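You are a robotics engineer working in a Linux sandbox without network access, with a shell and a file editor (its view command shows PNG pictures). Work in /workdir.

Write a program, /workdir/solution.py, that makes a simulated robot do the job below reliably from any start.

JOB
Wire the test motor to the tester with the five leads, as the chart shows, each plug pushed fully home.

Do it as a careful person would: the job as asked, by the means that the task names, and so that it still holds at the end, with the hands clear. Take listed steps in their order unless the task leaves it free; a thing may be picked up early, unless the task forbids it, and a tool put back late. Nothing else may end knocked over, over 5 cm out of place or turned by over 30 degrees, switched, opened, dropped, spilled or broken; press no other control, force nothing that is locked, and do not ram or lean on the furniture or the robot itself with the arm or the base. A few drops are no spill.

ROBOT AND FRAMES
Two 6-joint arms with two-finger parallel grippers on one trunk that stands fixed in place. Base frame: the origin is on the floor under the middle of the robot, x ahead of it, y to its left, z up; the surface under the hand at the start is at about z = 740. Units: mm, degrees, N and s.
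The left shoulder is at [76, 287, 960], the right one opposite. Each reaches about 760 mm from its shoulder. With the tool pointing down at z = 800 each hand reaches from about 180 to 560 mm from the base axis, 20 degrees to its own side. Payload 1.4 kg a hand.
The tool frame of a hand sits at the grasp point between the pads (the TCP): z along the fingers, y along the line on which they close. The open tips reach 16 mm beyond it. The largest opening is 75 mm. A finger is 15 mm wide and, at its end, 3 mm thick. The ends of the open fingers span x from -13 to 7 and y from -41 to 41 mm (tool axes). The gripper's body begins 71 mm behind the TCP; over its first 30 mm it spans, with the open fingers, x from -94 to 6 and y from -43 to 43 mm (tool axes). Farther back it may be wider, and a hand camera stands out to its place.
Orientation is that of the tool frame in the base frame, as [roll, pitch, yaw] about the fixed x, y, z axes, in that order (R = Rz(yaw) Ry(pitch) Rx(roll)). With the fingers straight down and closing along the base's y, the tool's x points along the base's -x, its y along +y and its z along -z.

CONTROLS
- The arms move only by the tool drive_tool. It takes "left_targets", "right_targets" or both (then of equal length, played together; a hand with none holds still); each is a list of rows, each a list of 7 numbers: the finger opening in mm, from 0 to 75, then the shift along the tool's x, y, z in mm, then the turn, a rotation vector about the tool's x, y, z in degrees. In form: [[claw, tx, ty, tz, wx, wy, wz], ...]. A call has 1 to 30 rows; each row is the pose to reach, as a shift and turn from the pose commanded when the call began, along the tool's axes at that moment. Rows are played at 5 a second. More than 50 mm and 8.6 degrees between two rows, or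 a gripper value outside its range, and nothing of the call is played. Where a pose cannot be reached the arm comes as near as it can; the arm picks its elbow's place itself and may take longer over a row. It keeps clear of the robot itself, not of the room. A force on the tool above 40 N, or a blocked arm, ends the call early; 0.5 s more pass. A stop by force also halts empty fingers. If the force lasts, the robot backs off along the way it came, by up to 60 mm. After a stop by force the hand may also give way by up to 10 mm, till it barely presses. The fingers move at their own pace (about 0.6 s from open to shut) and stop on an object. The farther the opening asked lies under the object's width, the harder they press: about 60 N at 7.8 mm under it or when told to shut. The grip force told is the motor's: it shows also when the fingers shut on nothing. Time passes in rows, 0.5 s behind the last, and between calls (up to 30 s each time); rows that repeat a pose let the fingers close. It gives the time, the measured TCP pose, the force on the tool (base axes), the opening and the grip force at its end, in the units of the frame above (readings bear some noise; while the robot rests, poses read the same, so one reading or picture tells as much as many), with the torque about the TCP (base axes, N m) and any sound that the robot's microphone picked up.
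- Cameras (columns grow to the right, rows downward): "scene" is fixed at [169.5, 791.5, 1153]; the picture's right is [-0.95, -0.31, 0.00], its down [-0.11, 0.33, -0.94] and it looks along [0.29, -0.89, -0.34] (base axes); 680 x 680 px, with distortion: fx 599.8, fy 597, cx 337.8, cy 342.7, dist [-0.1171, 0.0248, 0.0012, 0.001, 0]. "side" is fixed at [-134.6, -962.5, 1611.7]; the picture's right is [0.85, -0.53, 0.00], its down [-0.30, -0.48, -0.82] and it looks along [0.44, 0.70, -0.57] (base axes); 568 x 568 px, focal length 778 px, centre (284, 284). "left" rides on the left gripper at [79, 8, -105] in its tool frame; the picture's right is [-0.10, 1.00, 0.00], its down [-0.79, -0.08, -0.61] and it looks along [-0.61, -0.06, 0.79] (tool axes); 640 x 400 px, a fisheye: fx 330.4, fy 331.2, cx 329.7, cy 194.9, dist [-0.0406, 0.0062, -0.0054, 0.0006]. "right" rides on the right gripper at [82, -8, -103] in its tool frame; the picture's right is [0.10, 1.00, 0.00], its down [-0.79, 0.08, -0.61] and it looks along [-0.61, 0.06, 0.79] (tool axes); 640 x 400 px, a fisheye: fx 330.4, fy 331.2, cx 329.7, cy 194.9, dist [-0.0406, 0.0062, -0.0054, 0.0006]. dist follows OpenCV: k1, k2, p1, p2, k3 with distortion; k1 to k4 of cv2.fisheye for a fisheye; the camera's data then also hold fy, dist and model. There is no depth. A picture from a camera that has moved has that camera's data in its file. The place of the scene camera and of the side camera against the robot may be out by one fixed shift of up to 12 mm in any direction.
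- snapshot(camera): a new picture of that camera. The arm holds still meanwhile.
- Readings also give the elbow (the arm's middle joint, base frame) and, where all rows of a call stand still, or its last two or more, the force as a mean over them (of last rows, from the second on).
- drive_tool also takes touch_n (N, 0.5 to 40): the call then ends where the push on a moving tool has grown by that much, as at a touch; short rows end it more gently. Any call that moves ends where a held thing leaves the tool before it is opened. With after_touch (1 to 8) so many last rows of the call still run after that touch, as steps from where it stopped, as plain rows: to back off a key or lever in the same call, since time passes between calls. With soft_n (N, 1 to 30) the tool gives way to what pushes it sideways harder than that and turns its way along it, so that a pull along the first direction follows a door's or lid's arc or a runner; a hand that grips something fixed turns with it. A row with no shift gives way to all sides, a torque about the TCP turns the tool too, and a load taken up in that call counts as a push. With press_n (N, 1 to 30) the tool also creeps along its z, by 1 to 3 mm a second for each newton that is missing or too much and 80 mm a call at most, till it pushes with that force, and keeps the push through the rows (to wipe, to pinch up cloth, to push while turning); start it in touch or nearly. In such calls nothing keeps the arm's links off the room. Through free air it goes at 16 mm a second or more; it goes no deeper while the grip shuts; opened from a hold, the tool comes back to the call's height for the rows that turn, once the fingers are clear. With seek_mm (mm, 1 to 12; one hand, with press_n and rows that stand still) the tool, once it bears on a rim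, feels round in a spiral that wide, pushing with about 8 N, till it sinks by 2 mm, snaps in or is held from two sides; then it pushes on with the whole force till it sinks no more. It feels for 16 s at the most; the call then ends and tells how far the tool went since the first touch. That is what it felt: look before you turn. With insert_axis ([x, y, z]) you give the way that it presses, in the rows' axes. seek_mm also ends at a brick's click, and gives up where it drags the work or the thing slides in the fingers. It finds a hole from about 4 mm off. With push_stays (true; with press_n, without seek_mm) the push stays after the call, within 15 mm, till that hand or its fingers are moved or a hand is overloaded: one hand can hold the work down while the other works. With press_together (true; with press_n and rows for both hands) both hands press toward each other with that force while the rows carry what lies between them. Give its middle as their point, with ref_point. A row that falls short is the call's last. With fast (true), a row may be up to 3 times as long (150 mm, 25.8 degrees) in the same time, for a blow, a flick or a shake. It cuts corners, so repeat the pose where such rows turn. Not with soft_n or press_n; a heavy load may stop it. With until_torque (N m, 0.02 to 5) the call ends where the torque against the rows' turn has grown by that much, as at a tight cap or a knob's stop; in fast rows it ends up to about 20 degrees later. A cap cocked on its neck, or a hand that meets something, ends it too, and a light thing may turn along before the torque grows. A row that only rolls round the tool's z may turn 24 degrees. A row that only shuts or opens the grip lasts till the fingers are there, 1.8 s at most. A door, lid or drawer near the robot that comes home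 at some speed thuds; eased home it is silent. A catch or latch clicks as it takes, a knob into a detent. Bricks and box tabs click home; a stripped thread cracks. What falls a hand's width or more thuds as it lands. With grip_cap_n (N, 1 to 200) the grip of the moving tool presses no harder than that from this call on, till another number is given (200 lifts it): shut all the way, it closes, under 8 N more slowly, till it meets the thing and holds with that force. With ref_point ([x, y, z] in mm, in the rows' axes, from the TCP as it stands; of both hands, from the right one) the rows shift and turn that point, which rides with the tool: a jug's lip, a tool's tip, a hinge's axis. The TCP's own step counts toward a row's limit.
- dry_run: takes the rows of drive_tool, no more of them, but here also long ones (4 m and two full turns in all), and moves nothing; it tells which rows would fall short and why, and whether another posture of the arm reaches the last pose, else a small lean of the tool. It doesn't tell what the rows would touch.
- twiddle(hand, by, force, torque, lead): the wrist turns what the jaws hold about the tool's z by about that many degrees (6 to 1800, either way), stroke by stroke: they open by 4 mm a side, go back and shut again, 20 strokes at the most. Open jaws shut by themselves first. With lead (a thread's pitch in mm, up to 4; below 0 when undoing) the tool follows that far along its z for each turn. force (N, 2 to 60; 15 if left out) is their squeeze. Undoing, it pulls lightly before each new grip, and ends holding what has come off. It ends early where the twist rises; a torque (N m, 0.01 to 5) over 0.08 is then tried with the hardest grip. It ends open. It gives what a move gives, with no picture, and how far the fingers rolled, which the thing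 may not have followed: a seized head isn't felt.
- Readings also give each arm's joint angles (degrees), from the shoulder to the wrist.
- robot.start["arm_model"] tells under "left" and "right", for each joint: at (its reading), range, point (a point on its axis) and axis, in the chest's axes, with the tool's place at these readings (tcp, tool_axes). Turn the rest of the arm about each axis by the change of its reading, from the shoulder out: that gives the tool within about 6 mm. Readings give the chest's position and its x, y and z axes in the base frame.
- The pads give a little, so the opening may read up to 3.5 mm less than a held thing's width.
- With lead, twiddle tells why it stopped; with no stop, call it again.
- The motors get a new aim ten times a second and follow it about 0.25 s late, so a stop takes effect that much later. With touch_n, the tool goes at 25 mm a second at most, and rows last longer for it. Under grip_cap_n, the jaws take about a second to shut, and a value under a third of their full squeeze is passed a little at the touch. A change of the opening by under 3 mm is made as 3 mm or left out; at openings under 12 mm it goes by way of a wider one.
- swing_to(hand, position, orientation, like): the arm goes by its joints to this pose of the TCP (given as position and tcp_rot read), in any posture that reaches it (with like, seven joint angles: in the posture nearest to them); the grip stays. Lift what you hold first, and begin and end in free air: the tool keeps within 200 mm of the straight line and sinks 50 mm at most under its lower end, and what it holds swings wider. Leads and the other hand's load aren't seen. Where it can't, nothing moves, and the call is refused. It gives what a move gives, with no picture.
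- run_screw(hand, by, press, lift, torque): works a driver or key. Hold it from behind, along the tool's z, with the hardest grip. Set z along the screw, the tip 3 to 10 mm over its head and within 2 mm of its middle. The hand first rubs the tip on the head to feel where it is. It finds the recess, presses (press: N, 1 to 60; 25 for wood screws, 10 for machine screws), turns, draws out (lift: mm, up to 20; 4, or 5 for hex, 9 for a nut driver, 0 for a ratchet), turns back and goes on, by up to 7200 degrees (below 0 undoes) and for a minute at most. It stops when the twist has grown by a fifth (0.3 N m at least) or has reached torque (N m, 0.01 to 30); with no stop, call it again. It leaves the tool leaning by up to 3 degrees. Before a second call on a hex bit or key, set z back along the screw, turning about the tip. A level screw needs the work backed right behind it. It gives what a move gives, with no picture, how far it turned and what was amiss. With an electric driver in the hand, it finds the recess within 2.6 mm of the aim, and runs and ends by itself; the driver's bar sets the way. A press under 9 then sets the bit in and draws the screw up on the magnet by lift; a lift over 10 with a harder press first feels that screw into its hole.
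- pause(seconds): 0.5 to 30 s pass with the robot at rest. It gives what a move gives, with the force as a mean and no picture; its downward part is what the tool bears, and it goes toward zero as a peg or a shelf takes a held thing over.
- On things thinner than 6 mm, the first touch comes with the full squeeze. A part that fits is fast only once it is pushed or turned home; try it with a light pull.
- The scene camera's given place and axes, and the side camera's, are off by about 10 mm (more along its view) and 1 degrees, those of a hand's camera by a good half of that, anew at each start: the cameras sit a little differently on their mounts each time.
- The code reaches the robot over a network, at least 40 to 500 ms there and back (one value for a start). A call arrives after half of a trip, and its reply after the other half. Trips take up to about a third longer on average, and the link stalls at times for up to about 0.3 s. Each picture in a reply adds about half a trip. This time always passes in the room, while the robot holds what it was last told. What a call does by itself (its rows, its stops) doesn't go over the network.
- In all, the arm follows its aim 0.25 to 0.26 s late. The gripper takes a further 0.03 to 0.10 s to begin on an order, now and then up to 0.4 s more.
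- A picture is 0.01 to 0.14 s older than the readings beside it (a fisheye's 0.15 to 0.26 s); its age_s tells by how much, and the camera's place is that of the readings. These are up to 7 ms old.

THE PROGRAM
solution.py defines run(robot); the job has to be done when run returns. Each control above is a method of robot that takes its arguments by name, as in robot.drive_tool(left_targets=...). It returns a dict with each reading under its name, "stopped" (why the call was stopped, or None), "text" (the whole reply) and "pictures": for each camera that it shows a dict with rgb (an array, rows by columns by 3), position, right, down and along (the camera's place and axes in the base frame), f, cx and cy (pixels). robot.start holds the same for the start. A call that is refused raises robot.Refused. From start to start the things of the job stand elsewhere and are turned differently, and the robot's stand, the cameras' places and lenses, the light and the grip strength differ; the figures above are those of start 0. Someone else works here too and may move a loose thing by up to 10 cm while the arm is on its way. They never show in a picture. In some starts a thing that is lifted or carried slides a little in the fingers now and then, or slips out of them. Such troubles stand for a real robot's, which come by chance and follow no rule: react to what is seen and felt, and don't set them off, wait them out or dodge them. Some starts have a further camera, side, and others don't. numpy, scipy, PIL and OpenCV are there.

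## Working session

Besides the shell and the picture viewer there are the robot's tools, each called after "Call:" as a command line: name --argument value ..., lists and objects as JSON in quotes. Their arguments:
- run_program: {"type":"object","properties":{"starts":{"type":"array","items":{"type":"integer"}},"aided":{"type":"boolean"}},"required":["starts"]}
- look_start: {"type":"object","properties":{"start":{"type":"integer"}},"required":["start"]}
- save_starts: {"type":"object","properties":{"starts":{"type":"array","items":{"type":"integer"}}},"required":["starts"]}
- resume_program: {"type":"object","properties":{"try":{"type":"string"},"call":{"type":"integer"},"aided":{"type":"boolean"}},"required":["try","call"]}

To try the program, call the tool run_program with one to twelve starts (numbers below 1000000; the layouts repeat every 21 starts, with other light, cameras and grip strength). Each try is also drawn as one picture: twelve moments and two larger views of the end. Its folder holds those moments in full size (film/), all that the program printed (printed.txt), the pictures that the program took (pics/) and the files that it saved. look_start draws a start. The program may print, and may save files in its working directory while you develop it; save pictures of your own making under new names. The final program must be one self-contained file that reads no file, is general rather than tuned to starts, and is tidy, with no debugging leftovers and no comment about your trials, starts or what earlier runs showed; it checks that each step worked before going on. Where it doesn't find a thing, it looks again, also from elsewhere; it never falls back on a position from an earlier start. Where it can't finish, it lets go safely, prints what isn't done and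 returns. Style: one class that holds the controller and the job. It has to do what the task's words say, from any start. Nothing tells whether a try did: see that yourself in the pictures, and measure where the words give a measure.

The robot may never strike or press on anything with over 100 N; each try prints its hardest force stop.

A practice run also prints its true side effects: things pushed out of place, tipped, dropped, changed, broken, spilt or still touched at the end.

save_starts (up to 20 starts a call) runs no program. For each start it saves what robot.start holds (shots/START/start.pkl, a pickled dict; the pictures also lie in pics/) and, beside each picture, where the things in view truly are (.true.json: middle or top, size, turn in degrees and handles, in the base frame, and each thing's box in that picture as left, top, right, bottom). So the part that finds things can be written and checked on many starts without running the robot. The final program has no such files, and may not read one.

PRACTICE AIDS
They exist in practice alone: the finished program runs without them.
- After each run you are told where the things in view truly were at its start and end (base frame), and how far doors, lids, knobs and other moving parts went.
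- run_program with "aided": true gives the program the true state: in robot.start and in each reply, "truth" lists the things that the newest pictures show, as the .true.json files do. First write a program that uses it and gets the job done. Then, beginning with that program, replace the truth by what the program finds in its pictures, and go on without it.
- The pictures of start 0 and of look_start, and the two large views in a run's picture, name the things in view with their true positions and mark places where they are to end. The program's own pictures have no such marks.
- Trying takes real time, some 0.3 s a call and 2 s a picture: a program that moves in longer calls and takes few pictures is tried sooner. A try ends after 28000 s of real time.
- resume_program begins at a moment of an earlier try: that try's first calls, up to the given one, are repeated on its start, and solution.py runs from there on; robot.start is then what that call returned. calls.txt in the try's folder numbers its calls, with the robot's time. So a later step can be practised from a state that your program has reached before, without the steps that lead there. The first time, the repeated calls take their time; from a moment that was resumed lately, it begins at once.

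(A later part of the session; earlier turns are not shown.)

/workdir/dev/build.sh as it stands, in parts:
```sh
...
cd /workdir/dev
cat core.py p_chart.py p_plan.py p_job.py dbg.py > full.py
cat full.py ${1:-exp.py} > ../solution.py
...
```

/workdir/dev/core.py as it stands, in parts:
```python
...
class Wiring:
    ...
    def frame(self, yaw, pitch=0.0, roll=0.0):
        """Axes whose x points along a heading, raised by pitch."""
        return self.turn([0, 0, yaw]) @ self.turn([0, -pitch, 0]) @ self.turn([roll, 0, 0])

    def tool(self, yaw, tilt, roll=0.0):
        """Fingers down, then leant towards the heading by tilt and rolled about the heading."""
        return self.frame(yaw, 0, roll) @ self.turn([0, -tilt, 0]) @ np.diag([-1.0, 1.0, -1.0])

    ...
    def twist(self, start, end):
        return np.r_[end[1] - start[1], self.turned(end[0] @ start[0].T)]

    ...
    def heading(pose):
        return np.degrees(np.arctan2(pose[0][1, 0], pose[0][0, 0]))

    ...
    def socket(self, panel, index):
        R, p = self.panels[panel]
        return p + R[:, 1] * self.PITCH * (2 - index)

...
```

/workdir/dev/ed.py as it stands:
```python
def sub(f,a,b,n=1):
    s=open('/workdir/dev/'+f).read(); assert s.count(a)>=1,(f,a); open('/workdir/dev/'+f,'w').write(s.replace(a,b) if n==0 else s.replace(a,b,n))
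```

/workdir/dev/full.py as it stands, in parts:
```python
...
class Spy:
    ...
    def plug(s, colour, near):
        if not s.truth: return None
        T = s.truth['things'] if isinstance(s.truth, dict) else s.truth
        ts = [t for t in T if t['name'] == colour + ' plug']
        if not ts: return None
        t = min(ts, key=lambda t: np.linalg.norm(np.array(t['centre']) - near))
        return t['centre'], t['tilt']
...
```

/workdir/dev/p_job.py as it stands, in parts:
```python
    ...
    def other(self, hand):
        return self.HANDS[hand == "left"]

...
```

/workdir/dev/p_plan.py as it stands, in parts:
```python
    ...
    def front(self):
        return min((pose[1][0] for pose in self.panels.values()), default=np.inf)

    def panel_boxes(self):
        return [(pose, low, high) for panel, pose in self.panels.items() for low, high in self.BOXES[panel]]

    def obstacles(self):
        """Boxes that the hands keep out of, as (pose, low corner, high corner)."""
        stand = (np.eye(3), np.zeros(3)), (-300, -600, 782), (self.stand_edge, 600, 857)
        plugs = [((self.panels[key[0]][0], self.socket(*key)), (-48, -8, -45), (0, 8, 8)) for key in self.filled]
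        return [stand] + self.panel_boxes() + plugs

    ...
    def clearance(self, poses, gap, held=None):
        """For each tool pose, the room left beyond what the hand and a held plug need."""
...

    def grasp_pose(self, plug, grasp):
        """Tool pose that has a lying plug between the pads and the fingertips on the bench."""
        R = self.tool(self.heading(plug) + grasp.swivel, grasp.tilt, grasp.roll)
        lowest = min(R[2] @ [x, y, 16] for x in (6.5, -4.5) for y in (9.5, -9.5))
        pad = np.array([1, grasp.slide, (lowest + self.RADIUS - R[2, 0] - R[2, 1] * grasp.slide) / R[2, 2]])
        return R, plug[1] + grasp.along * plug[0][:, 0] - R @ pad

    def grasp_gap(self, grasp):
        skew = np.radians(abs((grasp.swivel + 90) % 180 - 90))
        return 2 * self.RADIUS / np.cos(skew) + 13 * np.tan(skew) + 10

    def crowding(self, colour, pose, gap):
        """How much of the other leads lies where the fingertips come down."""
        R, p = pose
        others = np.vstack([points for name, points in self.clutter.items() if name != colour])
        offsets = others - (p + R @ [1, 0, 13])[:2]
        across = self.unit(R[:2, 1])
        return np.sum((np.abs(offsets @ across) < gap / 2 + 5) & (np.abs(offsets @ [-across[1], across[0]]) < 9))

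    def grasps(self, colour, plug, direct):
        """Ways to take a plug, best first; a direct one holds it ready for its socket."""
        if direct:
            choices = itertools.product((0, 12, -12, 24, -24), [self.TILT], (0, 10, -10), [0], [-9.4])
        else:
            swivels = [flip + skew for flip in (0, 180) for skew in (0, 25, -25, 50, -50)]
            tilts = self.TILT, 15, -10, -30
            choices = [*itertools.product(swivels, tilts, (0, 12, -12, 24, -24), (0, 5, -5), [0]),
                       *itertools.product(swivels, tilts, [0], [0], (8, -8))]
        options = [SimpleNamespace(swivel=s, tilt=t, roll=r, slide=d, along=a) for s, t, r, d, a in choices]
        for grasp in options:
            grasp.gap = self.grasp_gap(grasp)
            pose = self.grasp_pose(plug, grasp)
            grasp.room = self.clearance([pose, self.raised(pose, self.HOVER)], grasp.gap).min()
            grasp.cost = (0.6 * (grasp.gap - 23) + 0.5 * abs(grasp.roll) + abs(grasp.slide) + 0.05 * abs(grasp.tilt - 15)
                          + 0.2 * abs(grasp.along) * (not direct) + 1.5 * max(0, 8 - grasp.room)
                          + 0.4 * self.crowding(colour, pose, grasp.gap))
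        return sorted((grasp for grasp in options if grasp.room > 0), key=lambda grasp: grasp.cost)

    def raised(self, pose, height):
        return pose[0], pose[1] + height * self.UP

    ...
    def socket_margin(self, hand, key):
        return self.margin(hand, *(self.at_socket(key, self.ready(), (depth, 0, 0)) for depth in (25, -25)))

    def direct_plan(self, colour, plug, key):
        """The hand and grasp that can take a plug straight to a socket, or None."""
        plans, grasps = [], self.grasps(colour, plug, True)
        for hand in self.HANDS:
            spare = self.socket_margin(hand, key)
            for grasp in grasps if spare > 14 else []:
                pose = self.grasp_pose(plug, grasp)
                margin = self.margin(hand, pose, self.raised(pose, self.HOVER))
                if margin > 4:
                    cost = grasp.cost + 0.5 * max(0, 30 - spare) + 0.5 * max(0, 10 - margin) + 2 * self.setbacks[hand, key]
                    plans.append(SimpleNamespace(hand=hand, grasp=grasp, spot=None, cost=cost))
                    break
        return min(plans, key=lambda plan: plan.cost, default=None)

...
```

View /workdir/view/a.png

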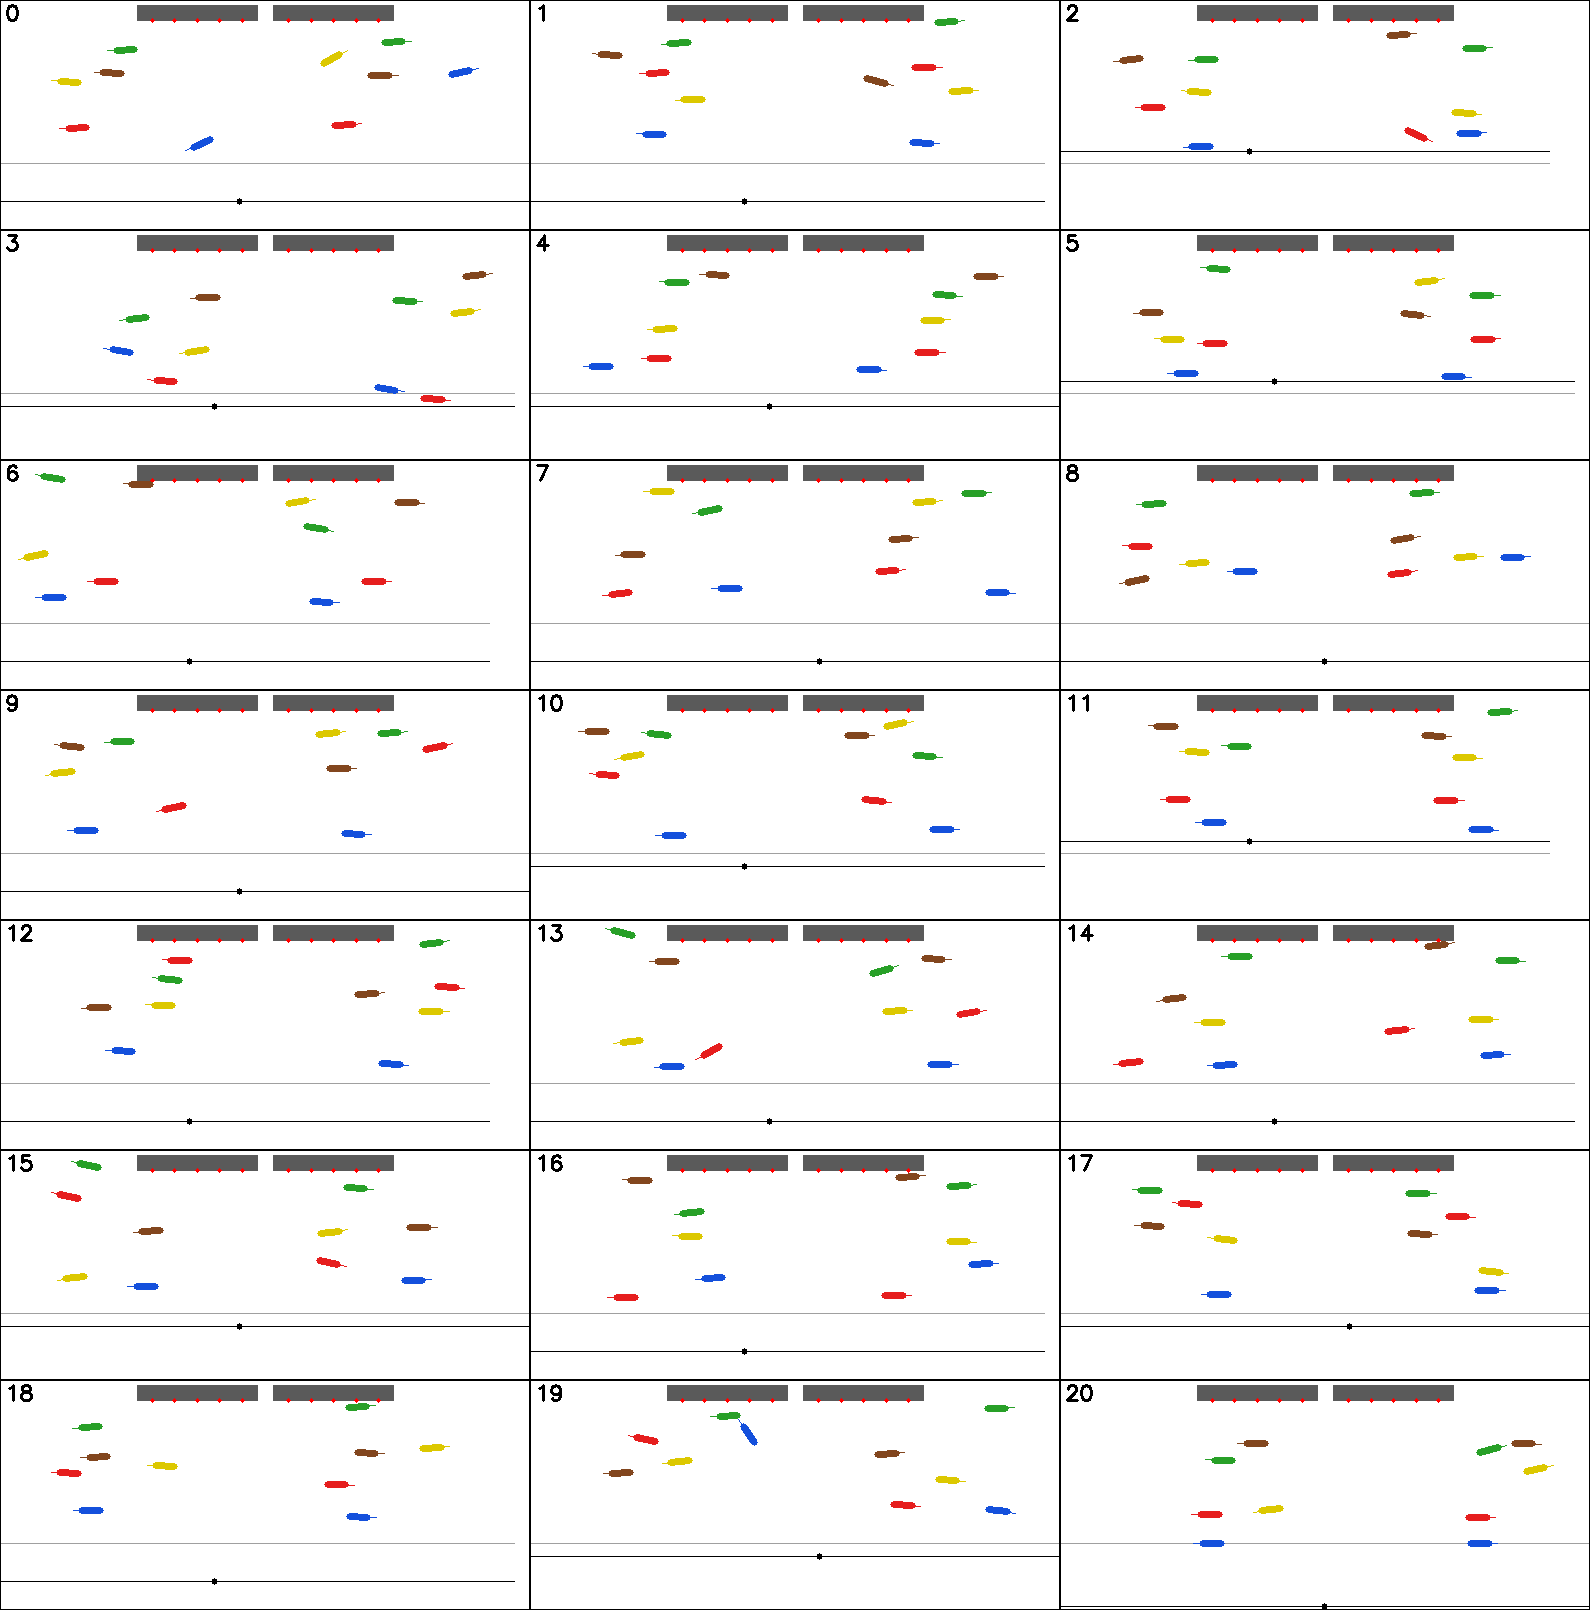

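```bash
cd /workdir/dev; cp p_plan.py old_plan.py; cp p_job.py old_job.py
cat > e1.py <<'E'
from ed import sub
P,J,C='p_plan.py','p_job.py','core.py'
sub(P,'''        stand = (np.eye(3), np.zeros(3)), (-300, -600, 782), (self.stand_edge, 600, 857)
''','''        stand = [((np.eye(3), np.zeros(3)), (-300, -600, low), (self.stand_edge + more, 600, 857))
                 for low, more in ((782, -8), (810, 3))]
''')
sub(P,'return [stand] + self.panel_boxes()','return stand + self.panel_boxes()')
s=open(P).read()
a,b=s.index('    def grasp_pose('),s.index('    def raised(')
s=s[:a]+'''    def grasp_pose(self, plug, grasp):
        """Tool pose that has a lying plug between the pads, with the fingertips on the bench or, endwise, on pin and sleeve."""
        R = self.tool(self.heading(plug) + grasp.swivel, grasp.tilt, grasp.roll)
        corner = min(([x, y, 16] for x in (6.5, -4.5) for y in (9.5, -9.5)), key=R[2].dot)
        if grasp.endwise:
            return R, plug[1] + 3 * self.UP - R @ [corner[0], 0, 16]
        pad = np.array([1, grasp.slide, (R[2] @ corner + self.RADIUS - R[2, 0] - R[2, 1] * grasp.slide) / R[2, 2]])
        return R, plug[1] + grasp.along * plug[0][:, 0] - R @ pad

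    def hover(self, pose, gap):
        """The pose above a grasp, set off from the panels or the stand if they are close."""
        options = [(pose[0], pose[1] + [aside, 0, self.HOVER]) for aside in (0, -22, 25)]
        return options[np.argmax(np.minimum(self.clearance(options, gap), 14))]

    def crowding(self, colour, pose, gap):
        """How much of the other leads lies where the fingers come down."""
        R, p = pose
        others = np.vstack([points for name, points in self.clutter.items() if name != colour])
        tip = p + R @ [1, 0, 13]
        offsets = (others - tip) @ self.frame(self.heading((R[:, [1, 0, 2]], p)))
        ahead, height = offsets[:, 1], others[:, 2] - self.TABLE - 3
        return np.sum((np.abs(offsets[:, 0]) < gap / 2 + 5) & (np.abs(ahead) < 9 + height))

    def grasps(self, colour, plug, direct):
        """Ways to take a plug, best first; a direct one holds it ready for its socket."""
        if direct:
            choices = itertools.product((0, 12, -12, 24, -24), [self.TILT], [0], [0], [-9.4])
        else:
            swivels = [flip + skew for flip in (0, 180) for skew in (0, 25, -25, 50, -50)]
            tilts = self.TILT, 15, -10, -25
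            choices = [*itertools.product(swivels, tilts, (0, 12, -12, 24, -24), (0, 5, -5), [0]),
                       *itertools.product(swivels, tilts, [0], [0], (8, -8)),
                       *itertools.product((90, -90), (48, 30, 10, -18, -25), [0], [0], [0])]
        options = [SimpleNamespace(swivel=s, tilt=t, roll=r, slide=d, along=a, endwise=abs(s) == 90) for s, t, r, d, a in choices]
        for grasp in options:
            skew = np.radians(abs((grasp.swivel + 90) % 180 - 90))
            grasp.gap = 44 if grasp.endwise else 2 * self.RADIUS / np.cos(skew) + 13 * np.tan(skew) + 10
            pose = self.grasp_pose(plug, grasp)
            grasp.room = self.clearance([pose, self.raised(pose, 17)], grasp.gap).min()
            grasp.cost = (0.6 * (grasp.gap - 23) + 0.5 * abs(grasp.roll) + abs(grasp.slide) + 0.05 * abs(grasp.tilt - 15)
                          + 0.2 * abs(grasp.along) * (not direct) + 1.5 * max(0, 8 - grasp.room)
                          + 0.4 * self.crowding(colour, pose, grasp.gap) + self.bad_luck(pose))
        return sorted((grasp for grasp in options if grasp.room > 0), key=lambda grasp: grasp.cost)

    def bad_luck(self, pose):
        """What it costs that grasps like this one have failed."""
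        return sum(7 * np.exp(-np.sum((self.twist(pose, failed) / [15, 15, 15, 30, 30, 30]) ** 2)) for failed in self.missed)

'''+s[b:]
a=s.index('    def direct_plan(')
s=s[:a]+'''    def grasp_margin(self, hand, plug, grasp):
        pose = self.grasp_pose(plug, grasp)
        return self.margin(hand, pose, self.hover(pose, grasp.gap))

    def direct_plan(self, colour, plug, key):
        """The hand and grasp that can take a plug straight to a socket, or None."""
        plans, grasps = [], self.grasps(colour, plug, True)
        for hand in self.HANDS:
            spare = self.socket_margin(hand, key)
            for grasp in grasps if spare > 14 else []:
                margin = self.grasp_margin(hand, plug, grasp)
                if margin > 4:
                    cost = grasp.cost + 0.5 * max(0, 30 - spare) + 0.5 * max(0, 10 - margin) + 2 * self.setbacks[hand, key]
                    plans.append(SimpleNamespace(hand=hand, grasp=grasp, spot=None, cost=cost))
                    break
        return min(plans, key=lambda plan: plan.cost, default=None)

    def in_front(self, plug, key):
        """Whether a lead that hangs from a socket would come down on a plug."""
        depth, aside, _ = (self.socket(*key) - plug[1]) @ self.panels[key[0]][0]
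        return depth < 165 and abs(aside) < 42

    def free_spots(self, colour, plug, key, others):
        """Poses on the bench from which a plug could be taken straight to a socket, nearest first."""
        spots, clutter = [], np.vstack([points[:, :2] for name, points in self.clutter.items() if name != colour])
        inward = -np.sign(plug[1][1] - np.mean([pose[1][1] for pose in self.panels.values()]))
        sockets = [other for keys in self.chart.values() for other in keys if other != key]
        for x, dy, turn in itertools.product(np.arange(self.front() - 70, 245, -20), (0, 30, -30, 60, -60, 100, -100, -140),
                                             (0, 30, 60, 90)):
            yaw = self.heading(plug) * (1 - turn / max(abs(self.heading(plug)), turn + 1))
            spot = self.frame(yaw), np.array([x, plug[1][1] + inward * dy, self.LYING_Z])
            if x > self.front() - self.BRINK and all(np.linalg.norm(spot[1] - other[1]) > 50 for other in others):
                axis = spot[1][:2] + np.outer([-15, 0, 15], spot[0][:2, 0])
                room = np.linalg.norm(clutter[:, None] - axis, axis=2).min(initial=30)
                covered = any(self.in_front(spot, other) for other in sockets)
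                spots.append((0.1 * np.linalg.norm(spot[1] - plug[1]) + 0.1 * turn + max(0, 22 - room) + 6 * covered, spot))
        spots.sort(key=lambda spot: spot[0])
        rated = []
        for _, spot in spots:
            plan = self.direct_plan(colour, spot, key)
            if plan and plan.cost < 7 + 2 * self.setbacks[plan.hand, key]:
                yield spot
            elif plan:
                rated.append((plan.cost, spot))
        yield from (spot for cost, spot in sorted(rated, key=lambda entry: entry[0]) if cost < 16)

    def shift_plan(self, colour, plug, key, others):
        """The hand, grasp and free spot for laying a plug where it can be taken directly, or None."""
        takes = ((hand, grasp) for grasp in self.grasps(colour, plug, False) for hand in self.HANDS
                 if self.grasp_margin(hand, plug, grasp) > 6)
        takes = list(itertools.islice(takes, 16))
        spots = list(itertools.islice(self.free_spots(colour, plug, key, others), 8 if takes else 0))
        for (hand, grasp), spot in itertools.product(takes, spots):
            if self.clearance([self.grasp_pose(spot, grasp)], grasp.gap)[0] > 5 and self.grasp_margin(hand, spot, grasp) > 3:
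                return SimpleNamespace(hand=hand, grasp=grasp, spot=spot, cost=grasp.cost)
        return None
'''
open(P,'w').write(s)
E
python3 e1.py
```

```text
(no output)
```

```bash
cd /workdir; ls runs/026_start7 runs/026_start7/film; python3 - <<'E'
import cv2,numpy as np,glob
a=sorted(glob.glob('runs/026_start7/film/*'))[-1]; b=sorted(glob.glob('runs/026_start5/film/*'))[-1]
ims=[cv2.imread(f) for f in (a,b)]; print(ims[0].shape)
cv2.imwrite('view/a.png',np.hstack(ims))
E
```

```text
runs/026_start7:
calls.txt
ck.pkl
film
film.png
log.pkl
notes.txt
pics
printed.txt
solution.py

runs/026_start7/film:
00_0s.png
01_40s.png
02_79s.png
03_123s.png
04_176s.png
05_254s.png
06_319s.png
07_442s.png
08_609s.png
09_752s.png
10_881s.png
11_978s.png
(400, 640, 3)
```

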